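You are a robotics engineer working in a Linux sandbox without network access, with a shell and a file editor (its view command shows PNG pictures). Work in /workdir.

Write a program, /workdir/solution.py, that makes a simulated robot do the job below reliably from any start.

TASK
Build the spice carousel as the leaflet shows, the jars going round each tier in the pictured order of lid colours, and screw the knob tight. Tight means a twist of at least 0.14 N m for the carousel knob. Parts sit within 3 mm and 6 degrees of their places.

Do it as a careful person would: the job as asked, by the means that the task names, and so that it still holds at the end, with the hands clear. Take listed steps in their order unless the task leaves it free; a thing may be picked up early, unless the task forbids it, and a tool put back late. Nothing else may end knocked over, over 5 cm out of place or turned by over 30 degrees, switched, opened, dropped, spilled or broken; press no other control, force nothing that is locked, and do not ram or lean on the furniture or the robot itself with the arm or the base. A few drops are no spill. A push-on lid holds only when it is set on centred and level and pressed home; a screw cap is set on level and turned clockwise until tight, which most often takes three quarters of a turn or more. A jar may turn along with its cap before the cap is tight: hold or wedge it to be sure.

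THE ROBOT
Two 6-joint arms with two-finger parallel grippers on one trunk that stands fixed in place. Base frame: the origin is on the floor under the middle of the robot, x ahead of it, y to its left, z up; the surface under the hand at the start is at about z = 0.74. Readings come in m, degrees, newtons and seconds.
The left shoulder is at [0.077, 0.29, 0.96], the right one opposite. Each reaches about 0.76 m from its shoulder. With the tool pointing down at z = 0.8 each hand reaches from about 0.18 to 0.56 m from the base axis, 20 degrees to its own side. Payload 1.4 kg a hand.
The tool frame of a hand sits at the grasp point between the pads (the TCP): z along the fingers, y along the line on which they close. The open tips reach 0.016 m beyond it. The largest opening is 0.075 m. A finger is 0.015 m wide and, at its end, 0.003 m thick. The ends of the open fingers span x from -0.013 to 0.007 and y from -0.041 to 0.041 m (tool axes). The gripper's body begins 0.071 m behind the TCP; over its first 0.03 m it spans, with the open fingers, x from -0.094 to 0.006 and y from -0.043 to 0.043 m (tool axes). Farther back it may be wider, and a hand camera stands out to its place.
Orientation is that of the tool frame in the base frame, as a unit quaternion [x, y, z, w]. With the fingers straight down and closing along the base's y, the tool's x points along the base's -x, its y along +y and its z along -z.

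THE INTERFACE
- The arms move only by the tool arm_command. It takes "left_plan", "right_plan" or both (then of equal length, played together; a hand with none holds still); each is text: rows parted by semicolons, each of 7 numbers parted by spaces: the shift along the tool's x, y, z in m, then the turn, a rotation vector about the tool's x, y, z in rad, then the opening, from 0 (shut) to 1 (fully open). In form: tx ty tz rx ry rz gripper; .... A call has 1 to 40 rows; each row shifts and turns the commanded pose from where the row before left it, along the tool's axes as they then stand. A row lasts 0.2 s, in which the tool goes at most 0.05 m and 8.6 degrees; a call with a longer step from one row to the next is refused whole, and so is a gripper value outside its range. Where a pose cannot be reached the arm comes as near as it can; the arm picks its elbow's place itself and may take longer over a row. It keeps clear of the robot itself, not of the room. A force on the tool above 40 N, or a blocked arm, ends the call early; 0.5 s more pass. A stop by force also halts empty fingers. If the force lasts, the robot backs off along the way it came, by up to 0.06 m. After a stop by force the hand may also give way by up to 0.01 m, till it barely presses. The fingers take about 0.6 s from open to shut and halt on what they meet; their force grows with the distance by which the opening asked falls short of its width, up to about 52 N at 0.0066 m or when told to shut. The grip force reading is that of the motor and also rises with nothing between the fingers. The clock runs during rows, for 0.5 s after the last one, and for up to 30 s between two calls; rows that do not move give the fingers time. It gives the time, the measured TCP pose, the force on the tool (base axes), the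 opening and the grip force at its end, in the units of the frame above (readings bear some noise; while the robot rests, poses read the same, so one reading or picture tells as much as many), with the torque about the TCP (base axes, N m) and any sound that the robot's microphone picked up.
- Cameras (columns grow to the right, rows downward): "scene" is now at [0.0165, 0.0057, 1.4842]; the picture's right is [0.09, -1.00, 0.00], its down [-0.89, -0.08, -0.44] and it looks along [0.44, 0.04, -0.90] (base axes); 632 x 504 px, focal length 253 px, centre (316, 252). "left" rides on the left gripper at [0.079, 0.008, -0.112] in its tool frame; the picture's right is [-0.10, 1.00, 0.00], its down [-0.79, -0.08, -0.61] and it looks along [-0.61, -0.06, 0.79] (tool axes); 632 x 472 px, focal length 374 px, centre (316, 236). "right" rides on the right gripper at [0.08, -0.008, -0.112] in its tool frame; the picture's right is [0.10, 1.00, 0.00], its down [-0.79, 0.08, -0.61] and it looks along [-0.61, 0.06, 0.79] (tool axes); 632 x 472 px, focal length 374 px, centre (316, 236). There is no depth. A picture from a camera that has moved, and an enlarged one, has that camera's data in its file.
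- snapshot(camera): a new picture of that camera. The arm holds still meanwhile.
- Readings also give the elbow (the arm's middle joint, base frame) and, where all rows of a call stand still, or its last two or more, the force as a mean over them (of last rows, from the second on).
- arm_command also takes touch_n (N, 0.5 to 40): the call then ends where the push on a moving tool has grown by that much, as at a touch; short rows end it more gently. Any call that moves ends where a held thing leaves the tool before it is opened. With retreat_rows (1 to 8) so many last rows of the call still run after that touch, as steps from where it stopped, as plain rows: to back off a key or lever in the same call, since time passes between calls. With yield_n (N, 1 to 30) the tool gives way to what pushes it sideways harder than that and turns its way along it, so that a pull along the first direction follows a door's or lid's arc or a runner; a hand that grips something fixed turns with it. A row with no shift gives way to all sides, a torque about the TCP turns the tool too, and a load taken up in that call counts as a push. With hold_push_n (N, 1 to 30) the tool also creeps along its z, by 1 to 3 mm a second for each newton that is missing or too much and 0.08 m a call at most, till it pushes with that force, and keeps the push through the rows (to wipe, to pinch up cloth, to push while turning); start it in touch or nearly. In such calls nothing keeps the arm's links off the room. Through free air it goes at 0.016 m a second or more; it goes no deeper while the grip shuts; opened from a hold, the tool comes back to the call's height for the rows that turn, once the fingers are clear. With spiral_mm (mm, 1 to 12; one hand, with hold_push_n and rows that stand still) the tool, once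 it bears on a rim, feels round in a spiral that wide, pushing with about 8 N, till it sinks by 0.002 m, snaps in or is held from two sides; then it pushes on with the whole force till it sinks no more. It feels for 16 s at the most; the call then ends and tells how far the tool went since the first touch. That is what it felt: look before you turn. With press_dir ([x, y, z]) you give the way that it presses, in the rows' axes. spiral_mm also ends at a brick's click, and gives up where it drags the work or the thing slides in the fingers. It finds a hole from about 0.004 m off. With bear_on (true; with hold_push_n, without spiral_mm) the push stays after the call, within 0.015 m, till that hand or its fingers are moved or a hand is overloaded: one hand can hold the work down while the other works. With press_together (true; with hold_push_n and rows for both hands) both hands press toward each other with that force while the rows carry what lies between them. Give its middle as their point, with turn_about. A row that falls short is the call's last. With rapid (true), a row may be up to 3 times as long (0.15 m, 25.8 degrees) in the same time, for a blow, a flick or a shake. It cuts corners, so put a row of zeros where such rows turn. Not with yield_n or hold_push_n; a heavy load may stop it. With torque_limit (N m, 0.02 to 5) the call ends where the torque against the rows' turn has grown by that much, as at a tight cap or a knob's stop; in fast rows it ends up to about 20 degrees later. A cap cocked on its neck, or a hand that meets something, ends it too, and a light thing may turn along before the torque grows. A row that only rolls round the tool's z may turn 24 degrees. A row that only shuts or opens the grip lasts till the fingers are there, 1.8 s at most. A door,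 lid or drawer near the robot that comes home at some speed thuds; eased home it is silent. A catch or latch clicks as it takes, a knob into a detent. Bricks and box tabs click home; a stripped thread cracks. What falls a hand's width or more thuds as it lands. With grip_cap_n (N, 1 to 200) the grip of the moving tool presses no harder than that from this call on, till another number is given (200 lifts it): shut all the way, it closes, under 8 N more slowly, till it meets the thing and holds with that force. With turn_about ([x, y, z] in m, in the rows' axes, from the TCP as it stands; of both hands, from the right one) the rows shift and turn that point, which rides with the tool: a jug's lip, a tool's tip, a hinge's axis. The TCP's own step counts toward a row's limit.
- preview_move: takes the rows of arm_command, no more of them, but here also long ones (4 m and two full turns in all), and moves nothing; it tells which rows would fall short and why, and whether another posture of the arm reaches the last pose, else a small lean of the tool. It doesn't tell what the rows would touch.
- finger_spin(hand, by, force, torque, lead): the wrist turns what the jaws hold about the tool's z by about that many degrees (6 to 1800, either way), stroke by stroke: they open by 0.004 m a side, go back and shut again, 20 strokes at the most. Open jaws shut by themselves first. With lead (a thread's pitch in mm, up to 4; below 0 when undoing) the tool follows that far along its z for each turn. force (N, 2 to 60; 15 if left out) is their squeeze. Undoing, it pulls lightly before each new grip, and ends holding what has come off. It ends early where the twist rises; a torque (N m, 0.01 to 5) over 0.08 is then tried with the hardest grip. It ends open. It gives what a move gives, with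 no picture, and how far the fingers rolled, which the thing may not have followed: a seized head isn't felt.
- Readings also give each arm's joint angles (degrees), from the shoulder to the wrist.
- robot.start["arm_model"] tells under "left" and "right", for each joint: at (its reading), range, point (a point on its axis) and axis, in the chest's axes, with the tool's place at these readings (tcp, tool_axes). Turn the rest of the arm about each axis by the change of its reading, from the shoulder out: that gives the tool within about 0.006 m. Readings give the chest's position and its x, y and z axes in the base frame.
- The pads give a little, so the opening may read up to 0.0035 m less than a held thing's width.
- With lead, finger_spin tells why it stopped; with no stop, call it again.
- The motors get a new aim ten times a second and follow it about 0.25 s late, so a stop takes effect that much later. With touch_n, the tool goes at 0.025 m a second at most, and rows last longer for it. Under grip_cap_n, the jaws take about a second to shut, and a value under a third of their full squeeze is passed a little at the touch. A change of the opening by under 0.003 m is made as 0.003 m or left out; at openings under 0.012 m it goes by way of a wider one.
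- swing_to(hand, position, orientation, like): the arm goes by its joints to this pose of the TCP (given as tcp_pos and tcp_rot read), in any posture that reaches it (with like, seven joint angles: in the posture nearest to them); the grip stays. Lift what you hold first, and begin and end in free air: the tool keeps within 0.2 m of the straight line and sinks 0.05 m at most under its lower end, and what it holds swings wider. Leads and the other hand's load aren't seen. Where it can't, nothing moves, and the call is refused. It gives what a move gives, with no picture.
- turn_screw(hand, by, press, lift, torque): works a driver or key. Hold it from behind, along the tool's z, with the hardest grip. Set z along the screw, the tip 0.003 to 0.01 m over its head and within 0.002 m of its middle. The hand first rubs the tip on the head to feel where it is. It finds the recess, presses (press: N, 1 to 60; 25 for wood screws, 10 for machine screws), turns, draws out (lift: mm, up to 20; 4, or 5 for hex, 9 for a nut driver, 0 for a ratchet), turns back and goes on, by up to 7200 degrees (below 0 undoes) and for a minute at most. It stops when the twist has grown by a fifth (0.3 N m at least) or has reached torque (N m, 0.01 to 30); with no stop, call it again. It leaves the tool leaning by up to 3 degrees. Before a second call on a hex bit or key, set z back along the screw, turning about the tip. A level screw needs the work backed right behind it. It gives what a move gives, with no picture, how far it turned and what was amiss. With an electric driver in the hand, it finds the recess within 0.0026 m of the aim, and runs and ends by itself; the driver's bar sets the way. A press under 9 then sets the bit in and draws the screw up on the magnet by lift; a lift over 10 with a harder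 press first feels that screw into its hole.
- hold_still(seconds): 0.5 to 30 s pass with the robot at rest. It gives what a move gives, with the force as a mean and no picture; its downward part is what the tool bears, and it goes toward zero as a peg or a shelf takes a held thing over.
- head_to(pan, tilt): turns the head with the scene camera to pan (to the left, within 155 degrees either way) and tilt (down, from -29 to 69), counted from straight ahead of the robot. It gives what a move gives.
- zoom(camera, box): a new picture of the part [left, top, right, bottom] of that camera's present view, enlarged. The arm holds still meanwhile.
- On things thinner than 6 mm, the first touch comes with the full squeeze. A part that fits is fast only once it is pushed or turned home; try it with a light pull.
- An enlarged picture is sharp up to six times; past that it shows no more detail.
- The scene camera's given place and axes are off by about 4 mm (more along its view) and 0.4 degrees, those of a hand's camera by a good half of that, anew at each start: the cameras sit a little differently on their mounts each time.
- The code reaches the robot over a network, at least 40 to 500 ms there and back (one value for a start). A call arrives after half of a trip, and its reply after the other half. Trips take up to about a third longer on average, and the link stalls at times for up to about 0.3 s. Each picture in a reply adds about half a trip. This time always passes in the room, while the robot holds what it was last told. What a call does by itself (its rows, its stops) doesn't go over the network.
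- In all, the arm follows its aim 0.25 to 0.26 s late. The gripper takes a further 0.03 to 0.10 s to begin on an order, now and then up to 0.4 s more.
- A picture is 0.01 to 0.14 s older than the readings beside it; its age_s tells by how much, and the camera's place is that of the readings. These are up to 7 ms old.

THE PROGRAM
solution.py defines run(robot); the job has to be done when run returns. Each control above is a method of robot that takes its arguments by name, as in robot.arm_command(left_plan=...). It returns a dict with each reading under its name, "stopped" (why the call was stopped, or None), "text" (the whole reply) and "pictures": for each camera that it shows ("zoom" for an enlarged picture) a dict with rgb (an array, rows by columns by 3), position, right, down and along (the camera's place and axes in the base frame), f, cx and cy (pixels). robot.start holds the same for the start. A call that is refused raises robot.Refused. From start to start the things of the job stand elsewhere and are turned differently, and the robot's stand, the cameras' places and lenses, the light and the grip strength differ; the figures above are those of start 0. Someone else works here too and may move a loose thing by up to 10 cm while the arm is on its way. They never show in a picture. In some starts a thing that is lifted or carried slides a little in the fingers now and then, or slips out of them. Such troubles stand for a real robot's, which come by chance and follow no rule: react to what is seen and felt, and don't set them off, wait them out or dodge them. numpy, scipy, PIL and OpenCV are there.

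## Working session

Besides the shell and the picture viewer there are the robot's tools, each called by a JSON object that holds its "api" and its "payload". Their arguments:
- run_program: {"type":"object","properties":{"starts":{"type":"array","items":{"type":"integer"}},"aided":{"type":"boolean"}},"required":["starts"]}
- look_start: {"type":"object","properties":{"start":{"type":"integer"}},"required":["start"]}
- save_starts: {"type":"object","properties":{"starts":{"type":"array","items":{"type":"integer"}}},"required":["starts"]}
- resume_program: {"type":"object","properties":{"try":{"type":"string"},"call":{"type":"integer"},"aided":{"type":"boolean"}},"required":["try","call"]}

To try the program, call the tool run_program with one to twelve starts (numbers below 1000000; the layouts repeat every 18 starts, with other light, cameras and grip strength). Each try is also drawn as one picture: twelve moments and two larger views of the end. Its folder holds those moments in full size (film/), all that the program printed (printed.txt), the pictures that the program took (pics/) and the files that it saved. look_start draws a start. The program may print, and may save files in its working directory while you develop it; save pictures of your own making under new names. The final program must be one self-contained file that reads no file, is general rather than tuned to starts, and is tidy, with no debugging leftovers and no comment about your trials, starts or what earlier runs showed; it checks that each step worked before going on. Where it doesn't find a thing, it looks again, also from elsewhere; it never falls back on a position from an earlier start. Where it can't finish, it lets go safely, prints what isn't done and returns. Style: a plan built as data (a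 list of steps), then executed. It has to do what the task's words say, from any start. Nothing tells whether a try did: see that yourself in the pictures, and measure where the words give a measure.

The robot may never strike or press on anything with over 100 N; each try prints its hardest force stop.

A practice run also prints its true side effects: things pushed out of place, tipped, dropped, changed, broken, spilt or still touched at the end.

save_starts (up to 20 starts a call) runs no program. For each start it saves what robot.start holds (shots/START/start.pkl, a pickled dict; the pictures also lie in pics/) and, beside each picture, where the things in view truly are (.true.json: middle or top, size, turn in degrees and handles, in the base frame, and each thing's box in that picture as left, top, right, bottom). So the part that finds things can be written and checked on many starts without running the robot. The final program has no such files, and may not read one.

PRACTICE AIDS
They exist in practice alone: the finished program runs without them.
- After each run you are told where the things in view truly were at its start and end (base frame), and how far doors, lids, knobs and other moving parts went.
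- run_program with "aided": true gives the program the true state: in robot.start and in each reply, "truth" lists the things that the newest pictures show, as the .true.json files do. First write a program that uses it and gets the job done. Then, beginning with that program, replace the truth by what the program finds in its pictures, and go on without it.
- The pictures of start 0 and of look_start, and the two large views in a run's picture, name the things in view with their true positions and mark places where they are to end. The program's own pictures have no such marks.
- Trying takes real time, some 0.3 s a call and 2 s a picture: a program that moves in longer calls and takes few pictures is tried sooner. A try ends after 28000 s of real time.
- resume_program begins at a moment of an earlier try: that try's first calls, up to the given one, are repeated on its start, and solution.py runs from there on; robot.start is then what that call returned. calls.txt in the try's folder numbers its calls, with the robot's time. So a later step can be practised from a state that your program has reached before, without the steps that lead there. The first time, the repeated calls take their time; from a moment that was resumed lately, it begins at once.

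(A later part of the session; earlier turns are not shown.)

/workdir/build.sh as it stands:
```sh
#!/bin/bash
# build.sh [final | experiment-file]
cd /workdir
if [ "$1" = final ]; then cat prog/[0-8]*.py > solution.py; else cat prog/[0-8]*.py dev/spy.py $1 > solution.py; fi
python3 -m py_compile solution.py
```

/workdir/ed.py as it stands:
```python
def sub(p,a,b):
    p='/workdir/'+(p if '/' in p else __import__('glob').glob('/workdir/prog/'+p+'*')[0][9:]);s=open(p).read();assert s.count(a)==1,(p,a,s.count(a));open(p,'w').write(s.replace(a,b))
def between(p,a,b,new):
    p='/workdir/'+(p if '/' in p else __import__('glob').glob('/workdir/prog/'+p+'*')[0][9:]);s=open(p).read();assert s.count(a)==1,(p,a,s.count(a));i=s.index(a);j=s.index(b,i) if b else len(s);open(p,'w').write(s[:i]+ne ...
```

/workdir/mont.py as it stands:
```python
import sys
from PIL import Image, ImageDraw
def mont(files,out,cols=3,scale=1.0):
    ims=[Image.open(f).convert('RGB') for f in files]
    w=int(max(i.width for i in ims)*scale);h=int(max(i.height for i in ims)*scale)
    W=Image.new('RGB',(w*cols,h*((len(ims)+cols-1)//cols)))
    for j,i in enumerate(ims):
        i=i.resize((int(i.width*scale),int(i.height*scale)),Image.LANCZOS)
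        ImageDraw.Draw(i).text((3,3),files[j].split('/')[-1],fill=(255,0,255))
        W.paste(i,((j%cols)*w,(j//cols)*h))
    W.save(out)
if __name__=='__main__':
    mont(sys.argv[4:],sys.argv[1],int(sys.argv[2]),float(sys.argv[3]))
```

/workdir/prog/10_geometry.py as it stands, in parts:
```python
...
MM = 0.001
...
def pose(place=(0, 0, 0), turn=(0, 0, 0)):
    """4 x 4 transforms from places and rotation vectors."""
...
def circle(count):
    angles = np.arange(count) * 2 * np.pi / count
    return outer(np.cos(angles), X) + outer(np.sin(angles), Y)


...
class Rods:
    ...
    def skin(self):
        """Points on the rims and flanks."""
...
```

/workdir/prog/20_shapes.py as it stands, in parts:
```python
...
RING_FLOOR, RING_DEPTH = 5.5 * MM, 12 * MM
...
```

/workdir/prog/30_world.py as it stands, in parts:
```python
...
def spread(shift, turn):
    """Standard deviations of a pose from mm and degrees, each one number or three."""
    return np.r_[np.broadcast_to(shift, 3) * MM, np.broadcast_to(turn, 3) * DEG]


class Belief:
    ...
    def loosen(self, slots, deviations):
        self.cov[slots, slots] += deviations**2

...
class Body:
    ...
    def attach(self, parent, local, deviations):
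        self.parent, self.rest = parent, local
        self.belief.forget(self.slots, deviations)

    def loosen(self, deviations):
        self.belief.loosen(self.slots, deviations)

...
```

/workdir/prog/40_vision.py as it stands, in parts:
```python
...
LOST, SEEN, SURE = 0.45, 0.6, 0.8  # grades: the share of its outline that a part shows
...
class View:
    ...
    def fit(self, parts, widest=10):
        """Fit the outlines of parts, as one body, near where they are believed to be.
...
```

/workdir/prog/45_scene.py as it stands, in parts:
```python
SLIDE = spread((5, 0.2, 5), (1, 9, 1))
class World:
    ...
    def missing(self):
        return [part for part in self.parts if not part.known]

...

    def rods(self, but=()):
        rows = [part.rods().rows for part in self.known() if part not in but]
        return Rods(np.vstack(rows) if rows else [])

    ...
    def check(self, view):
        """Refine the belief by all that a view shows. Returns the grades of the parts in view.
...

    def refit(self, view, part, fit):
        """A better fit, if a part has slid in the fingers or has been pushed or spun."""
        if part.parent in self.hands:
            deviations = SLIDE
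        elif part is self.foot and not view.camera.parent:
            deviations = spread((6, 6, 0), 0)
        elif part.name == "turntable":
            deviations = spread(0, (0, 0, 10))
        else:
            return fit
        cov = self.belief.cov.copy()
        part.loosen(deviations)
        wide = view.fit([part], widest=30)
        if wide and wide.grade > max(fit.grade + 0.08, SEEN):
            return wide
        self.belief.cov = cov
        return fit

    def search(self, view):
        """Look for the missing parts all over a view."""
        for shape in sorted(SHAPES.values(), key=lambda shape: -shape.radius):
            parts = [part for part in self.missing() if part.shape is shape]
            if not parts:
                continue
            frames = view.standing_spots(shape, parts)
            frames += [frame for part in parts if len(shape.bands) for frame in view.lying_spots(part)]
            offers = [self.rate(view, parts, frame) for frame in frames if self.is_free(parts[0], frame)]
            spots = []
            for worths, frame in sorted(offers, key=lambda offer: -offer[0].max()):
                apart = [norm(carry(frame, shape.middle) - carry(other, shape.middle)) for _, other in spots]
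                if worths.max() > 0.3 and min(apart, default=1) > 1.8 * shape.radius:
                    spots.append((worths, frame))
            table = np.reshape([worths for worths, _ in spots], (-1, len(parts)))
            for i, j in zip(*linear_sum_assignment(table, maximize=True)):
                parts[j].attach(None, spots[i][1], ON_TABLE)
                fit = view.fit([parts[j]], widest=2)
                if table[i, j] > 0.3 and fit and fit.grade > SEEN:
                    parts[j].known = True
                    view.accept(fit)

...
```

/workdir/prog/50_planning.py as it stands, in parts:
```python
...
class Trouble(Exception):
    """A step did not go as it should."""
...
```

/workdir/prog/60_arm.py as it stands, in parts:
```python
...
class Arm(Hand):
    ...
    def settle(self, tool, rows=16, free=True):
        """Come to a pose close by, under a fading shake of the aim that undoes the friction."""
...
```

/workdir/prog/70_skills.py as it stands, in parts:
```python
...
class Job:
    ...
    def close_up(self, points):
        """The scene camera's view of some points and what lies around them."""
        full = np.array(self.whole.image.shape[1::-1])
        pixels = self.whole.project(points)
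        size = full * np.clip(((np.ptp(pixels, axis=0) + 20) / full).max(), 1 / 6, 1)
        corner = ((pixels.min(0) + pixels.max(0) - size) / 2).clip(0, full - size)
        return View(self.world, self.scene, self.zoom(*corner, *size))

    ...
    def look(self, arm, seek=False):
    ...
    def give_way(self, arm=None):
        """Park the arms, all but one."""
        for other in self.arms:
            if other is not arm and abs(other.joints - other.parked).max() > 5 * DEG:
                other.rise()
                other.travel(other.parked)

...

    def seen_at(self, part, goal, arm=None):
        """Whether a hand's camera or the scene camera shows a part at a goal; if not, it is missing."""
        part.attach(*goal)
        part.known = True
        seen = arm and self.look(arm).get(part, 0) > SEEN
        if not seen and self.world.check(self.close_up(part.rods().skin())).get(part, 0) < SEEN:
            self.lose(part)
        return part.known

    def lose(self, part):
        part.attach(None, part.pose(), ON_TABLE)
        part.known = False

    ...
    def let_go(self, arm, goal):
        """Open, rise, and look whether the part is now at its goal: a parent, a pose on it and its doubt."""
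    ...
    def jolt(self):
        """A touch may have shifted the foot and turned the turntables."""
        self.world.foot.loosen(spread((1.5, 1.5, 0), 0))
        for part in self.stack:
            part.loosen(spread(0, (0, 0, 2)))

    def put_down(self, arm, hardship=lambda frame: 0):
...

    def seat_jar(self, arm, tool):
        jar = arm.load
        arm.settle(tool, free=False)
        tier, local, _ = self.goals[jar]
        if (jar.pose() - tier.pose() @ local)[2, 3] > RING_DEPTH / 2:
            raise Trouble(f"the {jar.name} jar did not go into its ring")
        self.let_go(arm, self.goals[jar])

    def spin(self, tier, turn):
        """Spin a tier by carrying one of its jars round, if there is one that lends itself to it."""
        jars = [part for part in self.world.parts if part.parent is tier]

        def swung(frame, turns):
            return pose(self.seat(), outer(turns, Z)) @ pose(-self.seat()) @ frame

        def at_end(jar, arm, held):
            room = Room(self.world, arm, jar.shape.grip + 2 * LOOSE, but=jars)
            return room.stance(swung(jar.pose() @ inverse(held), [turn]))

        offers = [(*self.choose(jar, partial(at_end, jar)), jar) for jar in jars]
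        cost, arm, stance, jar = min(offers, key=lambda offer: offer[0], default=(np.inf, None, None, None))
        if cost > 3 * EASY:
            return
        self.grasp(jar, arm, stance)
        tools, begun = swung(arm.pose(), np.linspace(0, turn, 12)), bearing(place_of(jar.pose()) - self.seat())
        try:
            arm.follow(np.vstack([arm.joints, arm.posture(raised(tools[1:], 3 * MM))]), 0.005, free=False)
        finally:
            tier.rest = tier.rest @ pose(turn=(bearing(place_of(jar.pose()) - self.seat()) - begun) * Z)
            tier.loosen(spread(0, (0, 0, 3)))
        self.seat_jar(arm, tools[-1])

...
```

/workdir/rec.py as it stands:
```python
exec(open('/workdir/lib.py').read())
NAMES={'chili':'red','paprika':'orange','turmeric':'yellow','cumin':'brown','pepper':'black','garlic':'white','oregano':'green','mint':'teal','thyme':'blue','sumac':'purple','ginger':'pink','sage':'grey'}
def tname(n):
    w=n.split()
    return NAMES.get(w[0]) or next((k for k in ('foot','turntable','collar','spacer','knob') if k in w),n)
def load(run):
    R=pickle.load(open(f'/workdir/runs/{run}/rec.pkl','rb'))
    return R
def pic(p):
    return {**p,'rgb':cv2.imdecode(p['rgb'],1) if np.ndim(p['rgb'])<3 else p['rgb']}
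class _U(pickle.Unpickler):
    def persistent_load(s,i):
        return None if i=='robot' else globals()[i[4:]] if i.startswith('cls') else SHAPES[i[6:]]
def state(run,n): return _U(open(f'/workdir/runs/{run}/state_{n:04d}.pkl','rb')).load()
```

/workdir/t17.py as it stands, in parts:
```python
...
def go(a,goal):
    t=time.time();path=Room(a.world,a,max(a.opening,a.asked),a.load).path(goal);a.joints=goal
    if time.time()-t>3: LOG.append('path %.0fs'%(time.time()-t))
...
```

```bash
cd /workdir; d=runs/023_start13; sed -n '79,112p;229,243p;299,345p' $d/dev.txt | cut -c1-330
```

```text
   SPIN 80
   choice purple left cost 0.28 tilt 60 head -89 lift 90 slant 0 at [517.75 -22.28 865.4 ]
#662 1460.6s arm_command {'right_plan': 25} F[0.0, 0.1, -0.1] T[0.02, -0.02, 0.0] w46.8 g0 {'stops so far': 1}
      follow right q [-49.91 -11.94  12.07  -8.08  -0.21  -0.01] err [ 0.09  0.06  0.07 -0.08 -0.21 -0.01] mm [-0.12 -0.33 -0.51] fric [1.08 0.91 0.81 0.94 1.07 0.84]
#663 1461.5s swing_to {'hand': 'right'} F[-0.4, 0.4, -1.2] T[0.03, -0.02, 0.02] w46.8 g0 {'stops so far': 1}
#664 1469.2s arm_command {'left_plan': 35} F[-1.4, -0.3, -0.7] T[-0.02, -0.05, 0.02] w55.6 g0 {'stops so far': 1}
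      follow left q [-22.95  46.87 -45.82 -34.92 -52.72 -51.18] err [ 0.04 -0.06  0.02 -0.54  0.   -0.08] mm [ 1.76 -0.35  1.27] fric [0.97 1.01 1.05 0.69 0.9  0.77]
#665 1470.0s swing_to {'hand': 'left'} F[-0.2, 0.5, -0.8] T[-0.03, -0.03, 0.0] w55.6 g0 {'stops so far': 1}
#666 view left: knob 0.87 grey 0.85 pink 0.88 | missing []
      belief-truth foot [ 0.69 -0.86  0.38] tilt 0.0/0 [0.539, -0.075, 0.834] 5.0 purple [-1.26 -0.36  0.4 ] tilt 0.2/2 [0.519, -0.022, 0.899] 159.0
      REALIGN tries 2
#667 view scene: turntable 0.82 turntable 0.91 knob 0.91 pink 0.69 grey 0.83 purple 0.93 foot 1.00 teal 0.98 orange 0.56 blue 0.98 red 0.79 collar 0.91 | missing []
      belief-truth foot [ 1.24 -0.67  0.38] tilt 0.0/0 [0.539, -0.075, 0.834] 5.0 purple [-1.44 -0.59  0.43] tilt 0.2/2 [0.519, -0.022, 0.899] 159.0
#668 1474.7s arm_command {'left_plan': 14} F[-1.0, 0.2, -0.6] T[0.03, 0.0, 0.03] w55.6 g0 {'stops so far': 1}
      follow left q [-23.02  47.09 -24.26 -56.26 -52.42 -50.38] err [ 0.06  0.13 -0.15  0.02 -0.07  0.29] mm [ 0.37  0.19 -0.23] fric [0.97 1.01 1.07 0.69 0.9  0.77]
#669 view left: turntable 0.83 purple 0.80 teal 0.47 knob 0.53 pink 0.82 orange 0.53 | missing []
      belief-truth foot [ 1.17 -0.65  0.38] tilt 0.0/0 [0.539, -0.075, 0.834] 5.0 purple [-0.45 -0.65  0.23] tilt 0.3/2 [0.519, -0.022, 0.899] 159.0
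      REALIGN tries 3
#670 1478.8s arm_command {'left_plan': 5, 'grip_cap_n': 30} F[-0.1, 0.9, -1.2] T[-0.05, -0.01, -0.03] w39.0 g28 {'stops so far': 1}
#671 1487.5s arm_command {'left_plan': 40} F[5.8, -3.2, -1.2] T[0.06, 0.03, -0.05] w39.0 g28 {'stops so far': 1}
#672 1496.2s arm_command {'left_plan': 40} F[-4.2, 5.4, -2.2] T[-0.03, -0.02, -0.03] w39.0 g29 {'stops so far': 1}
#673 1499.0s arm_command {'left_plan': 11} F[0.4, 0.1, -1.0] T[0.01, -0.03, 0.0] w39.0 g28 {'stops so far': 1}
      follow left q [-50.12  36.91  -4.63 -83.21  34.77  21.42] err [ 0.16 -0.24  0.17 -0.22  0.08 -0.21] mm [1.23 1.46 1.81] fric [0.97 1.01 1.07 0.69 0.9  0.77]
#674 1503.1s arm_command {'left_plan': 17, 'rapid': True} F[-0.3, -0.6, -1.2] T[0.01, 0.03, -0.01] w39.0 g29 {'stops so far': 1}
      settle left err [ 0.09 -0.38  0.11  0.05  0.12 -0.24] mm [0.52 1.38 2.92] bias [0. 0. 0. 0. 0. 0.]
#675 1504.3s arm_command {'left_plan': 3} F[0.8, -0.4, -0.5] T[0.07, 0.05, -0.04] w47.1 g0 {'stops so far': 1}
#676 1507.4s arm_command {'left_plan': 12} F[1.4, -2.4, 0.6] T[0.01, -0.02, 0.02] w47.1 g0 {'stops so far': 1}
      follow left q [-50.    33.18 -20.4  -64.98  34.69  21.21] err [ 0.06 -0.27 -0.41 -0.01  0.01 -0.09] mm [ 1.05 -0.16  5.41] fric [0.97 1.01 1.02 0.69 0.9  0.77]
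#677 view left: knob 0.91 grey 0.97 pink 1.00 | missing []
      belief-truth foot [ 2.41 -1.5   0.38] tilt 0.0/0 [0.539, -0.075, 0.834] 5.0 purple [ 2.89 -1.11  1.65] tilt 0.2/2 [0.482, -0.082, 0.898] -122.0
#678 view scene: turntable 0.84 foot 1.00 turntable 0.89 blue 0.96 | missing []
      belief-truth foot [ 0.72 -0.89  0.38] tilt 0.0/0 [0.539, -0.075, 0.834] 5.0 purple [ 1.19 -0.56  1.65] tilt 0.2/2 [0.482, -0.082, 0.898] -122.0
PRINT load blue: the purple part is not seen in its place
#679 1514.6s arm_command {'left_plan': 29} F[-0.4, -1.3, -1.2] T[0.01, 0.0, -0.01] w47.1 g0 {'stops so far': 1}
   SPIN 80
   choice blue right cost 1.57 tilt 60 head -32 lift 90 slant 0 at [497.51 -39.17 865.14]
#749 1654.4s arm_command {'left_plan': 31} F[-1.0, 0.3, 0.2] T[-0.04, -0.03, -0.06] w46.9 g0 {'stops so far': 1}
      follow left q [ 49.8  -11.86  12.03  -7.98   0.09  -0.11] err [-0.2   0.14  0.03  0.02  0.09 -0.11] mm [ 0.26 -0.22 -0.55] fric [1.04 0.97 0.92 0.77 0.93 0.79]
#750 1655.3s swing_to {'hand': 'left'} F[0.2, -0.4, -0.2] T[-0.04, -0.01, -0.01] w46.9 g0 {'stops so far': 1}
#751 1660.9s arm_command {'right_plan': 24} F[-1.8, -1.1, -0.3] T[-0.01, -0.03, -0.02] w54.9 g0 {'stops so far': 1}
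      follow right q [ 43.31  42.83 -39.54 -22.75 -55.95 -61.47] err [-0.01 -0.27  0.22 -0.11  0.13  0.15] mm [-0.47 -0.18  0.91] fric [1.08 0.93 0.84 0.93 1.09 0.86]
#752 1661.8s swing_to {'hand': 'right'} F[-1.5, -0.9, -1.0] T[-0.02, 0.04, 0.02] w54.9 g0 {'stops so far': 1}
#753 view right: knob 0.94 teal 0.81 pink 0.56 grey 0.84 purple 0.45 blue 1.00 | missing []
      belief-truth foot [ 1.17 -0.94  0.38] tilt 0.0/0 [0.539, -0.075, 0.834] 5.0 blue [-0.68  0.04  0.13] tilt 0.2/0 [0.506, -0.029, 0.899] -134.0
#754 view scene: turntable 0.88 turntable 0.91 foot 1.00 red 0.87 | missing []
      belief-truth foot [ 0.62 -0.95  0.39] tilt 0.0/0 [0.539, -0.075, 0.834] 5.0 blue [-1.23 -0.01  0.14] tilt 0.2/0 [0.506, -0.029, 0.899] -134.0
PRINT load green: the blue part has been moved
   SPIN 80
   choice purple right cost 0.79 tilt 45 head -12 lift 90 slant 0 at [482.15 -86.58 864.87]
TELL after ('carousel foo', [0.539, -0.075, 0.834], 6.0, 0) ('jar turntabl', [0.539, -0.075, 0.79], 100.0, 0) ('brass collar', [0.539, -0.075, 0.906], -65.0, 0) ('jar turntabl', [0.539, -0.076, 0.88], -111.0, 0) ('mint jar', [0.495, -0.113, 0.899], 125.0, 0) ('thyme jar', [0.549, -0.131, 0.899], 19.0, 0) ('sumac jar', [0.594, -0
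   choice green right cost 0.03 tilt 45 head -40 lift 90 slant 0 at [ 535.19 -314.39  740.08]
#788 1776.7s arm_command {'left_plan': 31} F[-0.2, 0.3, -0.2] T[-0.02, 0.02, 0.04] w46.9 g0 {'stops so far': 1}
      follow left q [ 50.28 -12.13  12.09  -7.66  -0.06  -0.26] err [ 0.28 -0.13  0.09  0.34 -0.06 -0.26] mm [-1.98 -0.81  0.1 ] fric [0.98 0.99 1.06 0.75 0.9  0.73]
#789 1777.5s swing_to {'hand': 'left'} F[-0.7, -0.7, -0.7] T[-0.02, 0.08, -0.01] w46.9 g0 {'stops so far': 1}
#790 1782.1s arm_command {'right_plan': 19} F[-1.8, -0.1, -0.4] T[-0.01, -0.02, 0.02] w55.6 g0 {'stops so far': 1}
      follow right q [  6.02  29.4    6.88 -66.8  -30.38 -34.89] err [ 0.07  0.06  0.03 -0.14 -0.25 -0.01] mm [ 0.21 -0.06 -0.24] fric [1.06 0.9  0.86 0.91 1.05 0.85]
#791 1782.9s swing_to {'hand': 'right'} F[-0.6, 0.0, 0.2] T[0.01, -0.01, 0.03] w55.6 g0 {'stops so far': 1}
#792 view right: green 0.96 | missing []
      belief-truth foot [1.99 0.09 0.39] tilt 0.0/0 [0.539, -0.075, 0.834] 6.0 green [ 1.65 -0.99  0.08] tilt 0.0/0 [0.534, -0.313, 0.774] 99.0
#793 view scene: turntable 0.86 turntable 0.90 teal 0.89 blue 0.89 green 0.98 orange 0.66 | missing []
      belief-truth foot [ 0.81 -1.04  0.39] tilt 0.0/0 [0.539, -0.075, 0.834] 6.0 green [ 1.31 -1.35  0.08] tilt 0.0/0 [0.534, -0.313, 0.774] 99.0
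#794 1786.6s arm_command {'right_plan': 12} F[-0.3, -0.1, -0.1] T[0.0, 0.01, 0.02] w55.6 g0 {'stops so far': 1}
      follow right q [  5.92  38.97  13.91 -83.68 -29.97 -34.81] err [-0.08 -0.17 -0.03 -0.1   0.14  0.09] mm [ 1.06 -0.24  1.52] fric [1.06 0.91 0.86 0.89 1.05 0.85]
#795 view right: green 0.85 | missing []
      belief-truth foot [ 0.81 -1.04  0.39] tilt 0.0/0 [0.539, -0.075, 0.834] 6.0 green [ 1.3  -1.32  0.09] tilt 0.0/0 [0.534, -0.313, 0.774] 99.0
#796 1789.4s arm_command {'right_plan': 5, 'grip_cap_n': 30} F[1.0, 1.6, 0.6] T[0.04, 0.03, -0.04] w38.7 g28 {'stops so far': 1}
#797 1792.4s arm_command {'right_plan': 12} F[1.0, 0.2, -0.9] T[-0.03, 0.0, -0.05] w38.7 g28 {'stops so far': 1}
      follow right q [  5.91  29.39   6.83 -67.19 -30.   -34.8 ] err [-0.01 -0.01 -0.07 -0.06 -0.03  0.01] mm [ 0.6  -0.08  0.59] fric [1.06 0.91 0.85 0.9  1.05 0.85]
#798 view right: green 0.80 | missing []
      belief-truth foot [ 0.81 -1.04  0.39] tilt 0.0/0 [0.539, -0.075, 0.834] 6.0 green [ 0.11 -0.62  1.2 ] tilt 0.5/0 [0.536, -0.313, 0.861] 99.0
   bring cost 0.98 tilt 45 head -20 lift 90 to [486.71 -56.05 865.41]
#799 view scene: turntable 0.91 turntable 0.89 knob 0.95 grey 0.58 teal 0.89 blue 0.89 pink 0.56 foot 1.00 orange 0.92 collar 0.91 red 0.92 purple 0.81 | missing []
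      belief-truth foot [ 0.7  -1.09  0.39] tilt 0.0/0 [0.539, -0.075, 0.834] 6.0 green [ 0.11 -0.62  1.2 ] tilt 0.5/0 [0.536, -0.313, 0.861] 99.0
#800 1797.9s arm_command {'right_plan': 19} F[1.1, 0.9, -1.4] T[-0.06, 0.01, 0.0] w38.7 g28 {'stops so far': 1}
      follow right q [ 36.98  34.7  -32.2  -26.71 -34.69 -46.08] err [0.   0.07 0.1  0.22 0.14 0.09] mm [-1.07 -0.36 -1.57] fric [1.06 0.91 0.85 0.87 1.07 0.85]
#801 1798.8s swing_to {'hand': 'right'} F[1.2, 1.3, 0.4] T[-0.01, 0.08, 0.01] w38.7 g28 {'stops so far': 1}
#802 view right: green 0.89 grey 0.90 turntable 0.86 teal 0.96 blue 0.98 pink 0.98 collar 0.79 | missing []
      belief-truth foot [ 0.7  -1.11  0.39] tilt 0.0/0 [0.539, -0.075, 0.834] 6.0 green [-1.94  0.76  0.55] tilt 0.6/1 [0.486, -0.056, 0.988] 119.0
#803 1802.1s arm_command {'right_plan': 11} F[-1.5, -1.7, -1.0] T[-0.03, 0.04, 0.01] w38.7 g28 {'stops so far': 1}
      follow right q [ 37.01  33.37 -13.97 -44.25 -35.1  -46.18] err [ 0.05 -0.25  0.23 -0.19  0.1   0.01] mm [-0.49  0.55  0.82] fric [1.06 0.91 0.82 0.84 1.07 0.85]
#804 view right: turntable 0.83 green 0.92 teal 0.83 grey 0.84 knob 0.98 blue 1.00 | missing []
      belief-truth foot [ 0.71 -1.11  0.39] tilt 0.0/0 [0.539, -0.075, 0.834] 6.0 green [-1.18 -0.    0.26] tilt 0.5/0 [0.487, -0.056, 0.919] 119.0
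#805 1806.6s arm_command {'right_plan': 17, 'rapid': True} F[1.4, 0.5, -1.0] T[0.01, -0.01, 0.0] w38.7 g28 {'stops so far': 1}
      settle right err [-0.01  0.03 -0.07 -0.01  0.03 -0.08] mm [0.29 0.25 0.11] bias [ 0.01  0.01 -0.03 -0.01  0.02 -0.05]
#806 view right: turntable 0.84 green 0.92 teal 0.83 grey 0.82 knob 0.93 blue 1.00 | missing []
      belief-truth foot [ 0.72 -1.12  0.39] tilt 0.0/0 [0.539, -0.075, 0.834] 6.0 green [-1.26  0.33  0.35] tilt 0.2/0 [0.488, -0.056, 0.916] 119.0
#807 1811.1s arm_command {'right_plan': 17, 'rapid': True} F[0.0, 0.7, 2.5] T[-0.02, 0.08, 0.01] w38.7 g28 {'stops so far': 1}
      settle right err [ 0.01 -0.82 -0.91  1.17  0.02  0.06] mm [-0.09  0.17 10.44] bias [ 0.01  0.01 -0.03 -0.01  0.02 -0.05]
PRINT load green: the green jar did not go into its ring
#808 1812.8s arm_command {'right_plan': 5, 'grip_cap_n': 30} F[-0.3, 0.9, 1.6] T[-0.07, 0.11, 0.0] w38.7 g28 {'stops so far': 1}
#809 1815.9s arm_command {'right_plan': 12} F[-1.1, -0.5, -2.2] T[0.02, -0.04, 0.03] w38.7 g28 {'stops so far': 1}
      follow right q [ 36.79  34.19 -31.42 -28.13 -34.7  -46.07] err [-0.02 -0.36  0.43 -0.52  0.03  0.05] mm [0.4 0.1 1.2] fric [1.06 0.91 0.88 0.92 1.07 0.85]
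   bring cost 0.05 tilt 45 head -270 lift 90 to [260.   -17.64 740.  ]
#810 view scene:  | missing []
      belief-truth foot [ 0.72 -1.12  0.39] tilt 0.0/0 [0.539, -0.075, 0.834] 6.0 green [-1.86 -0.46  0.29] tilt 1.0/1 [0.489, -0.055, 0.99] 119.0
#811 1821.9s arm_command {'right_plan': 25} F[-0.1, 0.8, -1.1] T[0.0, -0.01, 0.02] w38.7 g28 {'stops so far': 1}
```

```bash
cd /workdir; d=runs/023_start13; sed -n '205,229p' $d/dev.txt | cut -c1-300; ls $d | grep ov_07[45]
```

```text
#738 view left: teal 0.92 turntable 0.61 blue 0.91 knob 0.84 purple 0.99 pink 0.94 collar 0.97 | missing []
      belief-truth foot [ 0.7  -0.52  0.39] tilt 0.0/0 [0.539, -0.075, 0.834] 5.0 teal [ 2.29  1.05 -0.14] tilt 1.5/2 [0.562, -0.029, 0.967] -29.0
#739 1620.1s arm_command {'left_plan': 10} F[1.8, -1.0, 0.2] T[-0.01, -0.01, 0.0] w38.9 g29 {'stops so far': 1}
      follow left q [-23.28  54.98 -43.61 -50.68 -44.11 -41.53] err [-0.02  0.17 -0.12 -0.33 -0.08 -0.1 ] mm [ 1.06 -0.82 -0.23] fric [0.98 0.97 0.92 0.75 0.93 0.77]
#740 view left: turntable 0.75 teal 0.91 blue 0.82 knob 0.92 collar 0.87 | missing []
      belief-truth foot [ 0.7  -0.52  0.39] tilt 0.0/0 [0.539, -0.075, 0.834] 5.0 teal [ 0.84  2.89 -0.25] tilt 0.3/3 [0.567, -0.027, 0.917] -29.0
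      REALIGN tries 2
#741 1625.3s arm_command {'left_plan': 17, 'rapid': True} F[5.0, -1.6, 1.2] T[0.06, 0.05, -0.01] w38.9 g29 {'stops so far': 1}
      settle left err [-0.1  -0.45  0.19 -0.29 -0.18  0.08] mm [-0.68 -1.4   4.18] bias [-0.04 -0.21  0.09 -0.18 -0.08  0.03]
#742 view left: turntable 0.90 teal 0.92 blue 0.81 knob 0.82 collar 0.96 | missing []
      belief-truth foot [ 0.69 -0.52  0.39] tilt 0.0/0 [0.539, -0.075, 0.834] 5.0 teal [ 0.95  0.79 -1.16] tilt 0.9/3 [0.565, -0.028, 0.921] -29.0
      REALIGN tries 2
#743 1630.4s arm_command {'left_plan': 17, 'rapid': True} F[2.0, -0.3, -0.3] T[0.01, 0.0, 0.01] w38.9 g29 {'stops so far': 1}
      settle left err [ 0.02 -0.1  -0.04 -0.19 -0.05 -0.18] mm [ 0.79 -0.2   1.8 ] bias [-0.02 -0.26  0.07 -0.28 -0.11 -0.05]
#744 view left: turntable 0.88 teal 0.93 blue 0.85 knob 0.84 collar 0.93 | missing []
      belief-truth foot [ 0.69 -0.52  0.39] tilt 0.0/0 [0.539, -0.075, 0.834] 5.0 teal [ 1.47  1.31 -0.78] tilt 0.4/4 [0.563, -0.026, 0.919] -30.0
#745 1634.9s arm_command {'left_plan': 17, 'rapid': True} F[0.0, 0.2, -0.9] T[0.01, 0.0, 0.03] w38.9 g29 {'stops so far': 1}
      settle left err [-0.02 -0.26 -0.09  0.39  0.02 -0.01] mm [-0.79  0.19  2.4 ] bias [-0.02 -0.26  0.07 -0.28 -0.11 -0.05]
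#746 1636.3s arm_command {'left_plan': 3} F[1.2, 0.2, 0.0] T[0.0, 0.0, 0.04] w46.9 g0 {'stops so far': 1}
#747 1639.0s arm_command {'left_plan': 10} F[7.1, -2.7, 2.4] T[0.03, 0.02, 0.01] w46.9 g0 {'stops so far': 1}
      follow left q [-23.59  54.62 -53.51 -40.72 -43.37 -41.89] err [ 0.03  0.76 -0.   -0.15 -0.    0.07] mm [ 0.85 -0.12 -7.32] fric [0.98 0.97 0.92 0.77 0.93 0.77]
#748 view left: blue 0.85 teal 0.95 knob 0.83 grey 0.89 turntable 0.90 purple 0.54 pink 0.52 | missing []
      belief-truth foot [2.1  0.37 0.39] tilt 0.0/0 [0.539, -0.075, 0.834] 5.0 teal [-11.84   3.32   0.38] tilt 0.2/0 [0.563, -0.022, 0.899] -29.0
=== state at call 748 ('load', 'green') t=1639 cpu=42
   SPIN 80
ov_0740.jpg
ov_0742.jpg
ov_0744.jpg
ov_0748.jpg
ov_0753.jpg
ov_0754.jpg
ov_0757.jpg
ov_0758.jpg
```

```bash
cd /workdir; python3 mont.py /tmp/m.png 2 0.8 runs/023_start13/ov_0744.jpg runs/023_start13/ov_0748.jpg && echo ok
```

```text
ok
```

View /tmp/m.png

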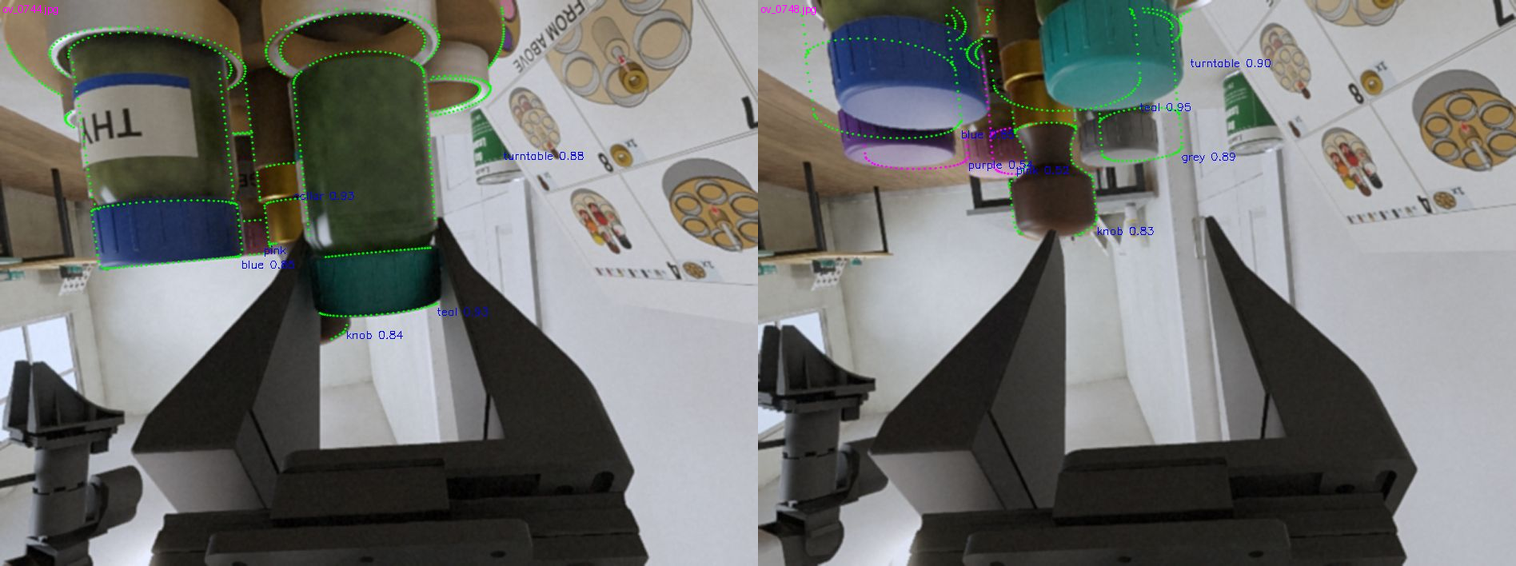

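```bash
cd /workdir; cat > /tmp/e.py <<'EOF'
from ed import *
between('45', '    def refit(self, view, part, fit):', '    def search(self, view):', '''    def refit(self, view, part, fit):
        """A better fit, if a part has slid in the fingers or has been pushed or spun."""
        if part.parent in self.hands:
            deviations = SLIDE
        elif part is self.foot and not view.camera.parent:
            deviations = spread((6, 6, 0), 0)
        elif part.name == "turntable" and fit.count > 60:
            deviations = spread(0, (1, 1, 10))
        else:
            return fit
        parts = [part, *self.riders(part)] if part is not self.foot else [part]
        cov, narrow = self.belief.cov.copy(), view.fit(parts) or fit
        part.loosen(deviations)
        wide = view.fit(parts, widest=30)
        if wide and wide.grade > max(narrow.grade + 0.08, SEEN):
            return wide
        self.belief.cov = cov
        return fit

''')
sub('45', '''    def rods(self, but=()):
        rows''', '''    def riders(self, tier):
        return [part for part in self.parts if part.parent is tier]

    def rods(self, but=()):
        rows''')
sub('70', '''        jars = [part for part in self.world.parts if part.parent is tier]
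''', '''        jars = self.world.riders(tier)
''')
between('70', '    def seen_at(self, part, goal, arm=None):', '    def lose(self, part):', '''    def shown(self, part):
        return self.world.check(self.close_up(part.rods().skin())).get(part, 0) > SEEN

    def seen_at(self, part, goal, arm=None):
        """Whether a hand's camera or the scene camera shows a part at a goal; if not, it is missing."""
        part.attach(*goal)
        part.known = True
        if arm and (self.look(arm).get(part, 0) > SEEN or self.shown(part)):
            return True
        self.give_way()
        if not self.shown(part):
            self.lose(part)
        return part.known

''')
sub('70', '''        """A touch may have shifted the foot and turned the turntables."""
        self.world.foot.loosen(spread((1.5, 1.5, 0), 0))
        for part in self.stack:
            part.loosen(spread(0, (0, 0, 2)))
''', '''        """A touch may have shifted the foot, and the turntables spin and rock on the post."""
        self.world.foot.loosen(spread((1.5, 1.5, 0), 0))
        for part in self.stack:
            if part.name == "turntable":
                part.loosen(spread((0.2, 0.2, 0), (0.8, 0.8, 2)))
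''')
between('70', '    def seat_jar(self, arm, tool):', '    def spin(self, tier, turn):', '''    def seat_jar(self, arm, tool):
        """Press the held jar into its ring, feeling around if it sits on the rim, and let go."""
        jar = arm.load
        tier, local, _ = self.goals[jar]
        for shift in (0 * X, *3 * MM * circle(4)):
            arm.settle(pose(shift) @ tool, free=False)
            if (jar.pose() - tier.pose() @ local)[2, 3] < RING_DEPTH / 2:
                return self.let_go(arm, self.goals[jar])
        raise Trouble(f"the {jar.name} jar did not go into its ring")

''')
sub('70', '''            tier.loosen(spread(0, (0, 0, 3)))
''', '''            tier.loosen(spread(0, (1, 1, 3)))
''')
EOF
python3 /tmp/e.py && ./build.sh && cat t17.py && cat lib.py | head -20
```

```text
exec(open('rec.py').read())
L=pickle.load(open('layouts.pkl','rb'))
class FakeRobot: Refused=KeyError;start=pickle.load(open('shots/0/start.pkl','rb'))
def make(k,seed=0):
    job=Job(FakeRobot);w=job.world;R=w.random=np.random.default_rng(seed*100+k);w.leaflet=[Block(L[k]['leaflet'])]
    F=[T for n,T in L[k]['parts']];names=[n for n,T in L[k]['parts']]
    lay=[carry(T,SHAPES['knob'].middle)[0]*(1,1,0)+TABLE*Z if n=='knob' else place_of(T) for n,T in zip(names,F)]
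    small=[i for i,n in enumerate(names) if n not in('foot','turntable')]
    for _ in range(999):
        perm=dict(zip(small,R.permutation(small) if seed>=100 else small))
        for i,(p,n) in enumerate(zip(w.parts,names)):
            assert p.name==n
            turn=R.uniform(0,7) if seed>=100 else bearing(F[i][:,2] if n=='knob' else F[i][:,0])
            p.attach(None,pose(lay[perm.get(i,i)],turn*Z)@(p.shape.lying() if n=='knob' else pose()),ON_TABLE);p.known=True
        kn=job.part('knob')
        if seed<100 or w.rods(but=[kn]).distance(kn.rods().skin()).min()>.015: break
    for a in job.arms:
        a.joints=a.parked
        if seed: w.belief.mean[a.offsets]=R.normal(0,a.OFFSETS*(.4,.4,.4,1,.8,1));w.belief.mean[a.stand[:2]]=R.normal(0,.005,2)+(4.5*MM*w.belief.mean[a.offsets[3]]/DEG,0)
    places=np.array(lay);tk=w.rods().skin()[:,1];w.sides=min(tk.min()-.06,-ROOM),max(tk.max()+.06,ROOM)
    job.spots=grid(np.arange(0.26, places[:, 0].max(), 0.03),np.arange(places[:, 1].min(), places[:, 1].max(), 0.03), (TABLE,))
    return job
LOG=[]
def go(a,goal):
    t=time.time();path=Room(a.world,a,max(a.opening,a.asked),a.load).path(goal);a.joints=goal
    if time.time()-t>3: LOG.append('path %.0fs'%(time.time()-t))
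Arm.travel=go
def _follow(a,path,*x,**k):
    if k.get('torque_limit'):
        kn=S['job'].stack[-1];LOG.append('%s stroke %d slack %.0f tilt %.0f'%(a.side[0],len(path)*10-10,slack(path).min()/DEG,np.arcsin(-a.pose()[2,0])/DEG)) if not S.get('t') and (len(path)<13 or slack(path).min()<8*DEG) else 0
        S['t']=1;kn.rest=pose(.172*Z);raise Tight()
    a.joints=path[-1]
Arm.follow=_follow
_sp=Job.spin
def sp(j,t,a): LOG.append("spin %.0f"%(a/DEG));_sp(j,t,a)
Job.spin=sp
Arm.settle=lambda a,tool,*x,**k:setattr(a,'joints',a.posture(tool))
def _open(a,w): a.asked=a.opening=w
Arm.open=_open
def _close(j,a,p,w): a.asked=0;a.opening=w
Job.close_on=_close
Arm.shut=lambda *a:0
Job.look=lambda j,a,seek=False:{p:1 for p in j.world.parts}
Job.close_up=lambda *a:None
Job.survey=lambda *a:{}
World.check=lambda w,*a:{p:1 for p in w.parts}
S={};_t=Job.grasp
def tk(j,p,a,st):
    if st.cost>float(os.environ.get('TH',2.2)) or p.name!=S['name']: LOG.append('%s %s %.1f t%.0f h%.0f l%.0f'%(p.name,a.side[0],st.cost,np.arcsin(-st.tool[2,0])/DEG,heading_of(st.tool)/DEG,st.lift/MM))
    _t(j,p,a,st)
Job.grasp=tk
_p=Job.put_down
def pd(j,a,*x):
    p=a.load;_p(j,a,*x);LOG.append('put %s %s'%('standing' if p.upright() else 'lying',place_of(p.pose())[:2].round(2)))
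Job.put_down=pd
ATTEMPTS=3
_pr=print
def print(*a,**k): _pr(*a,**k) if k else LOG.append(a[0].split(': ',1)[-1])
def play(k,seed,upto=99,show=True):
    S.clear();job=S['job']=make(k,seed);t0=time.time();out=[]
    for action,name in PLAN[:upto]:
        LOG.clear();S['name']=name;t=time.time();was=place_of(job.part(name).pose())[:2] if action in('thread','load') else ''
        try: job.do(action,name)
        except Trouble as e: out.append('FAILED %s %s %s'%(name,was,LOG[:5]));break
        if LOG or time.time()-t>15: out.append('%s %s %.0fs: '%(name,was,time.time()-t)+', '.join(LOG))
    if show: print(k,seed,'%.0fs'%(time.time()-t0),*out,sep=' | ',flush=True)
    return job
if __name__=='__main__':
  for seed in map(int,sys.argv[1].split(',')):
    for k in map(int,sys.argv[2:]): play(k,seed)
import glob,os
os.environ['OPENBLAS_NUM_THREADS']='1'
for _f in sorted(glob.glob('/workdir/prog/[0-8]*.py')): exec(compile(open(_f).read(),_f,'exec'))
import pickle,time,sys
from PIL import Image
np.set_printoptions(precision=3,suppress=True,linewidth=170)
def overlay(v,parts,sc=1,grades={}):
    im=(np.clip(v.image*.62,0,1)**.8*255).astype(np.uint8)
    if sc!=1: im=cv2.resize(im,None,fx=sc,fy=sc,interpolation=cv2.INTER_CUBIC)
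    for p in parts:
        u,n,s=v.edges([p],np.zeros(6))
        for x in u: cv2.circle(im,tuple(((x+.5)*sc*16-8).astype(int)),14,(0,255,0) if grades.get(p,1)>SEEN else (255,0,255),-1,cv2.LINE_AA,4)
        if len(u): cv2.putText(im,p.name+(' %.2f'%grades[p] if p in grades else ''),tuple((u.max(0)*sc).astype(int)),0,.45,(0,0,255),1)
    return im
```

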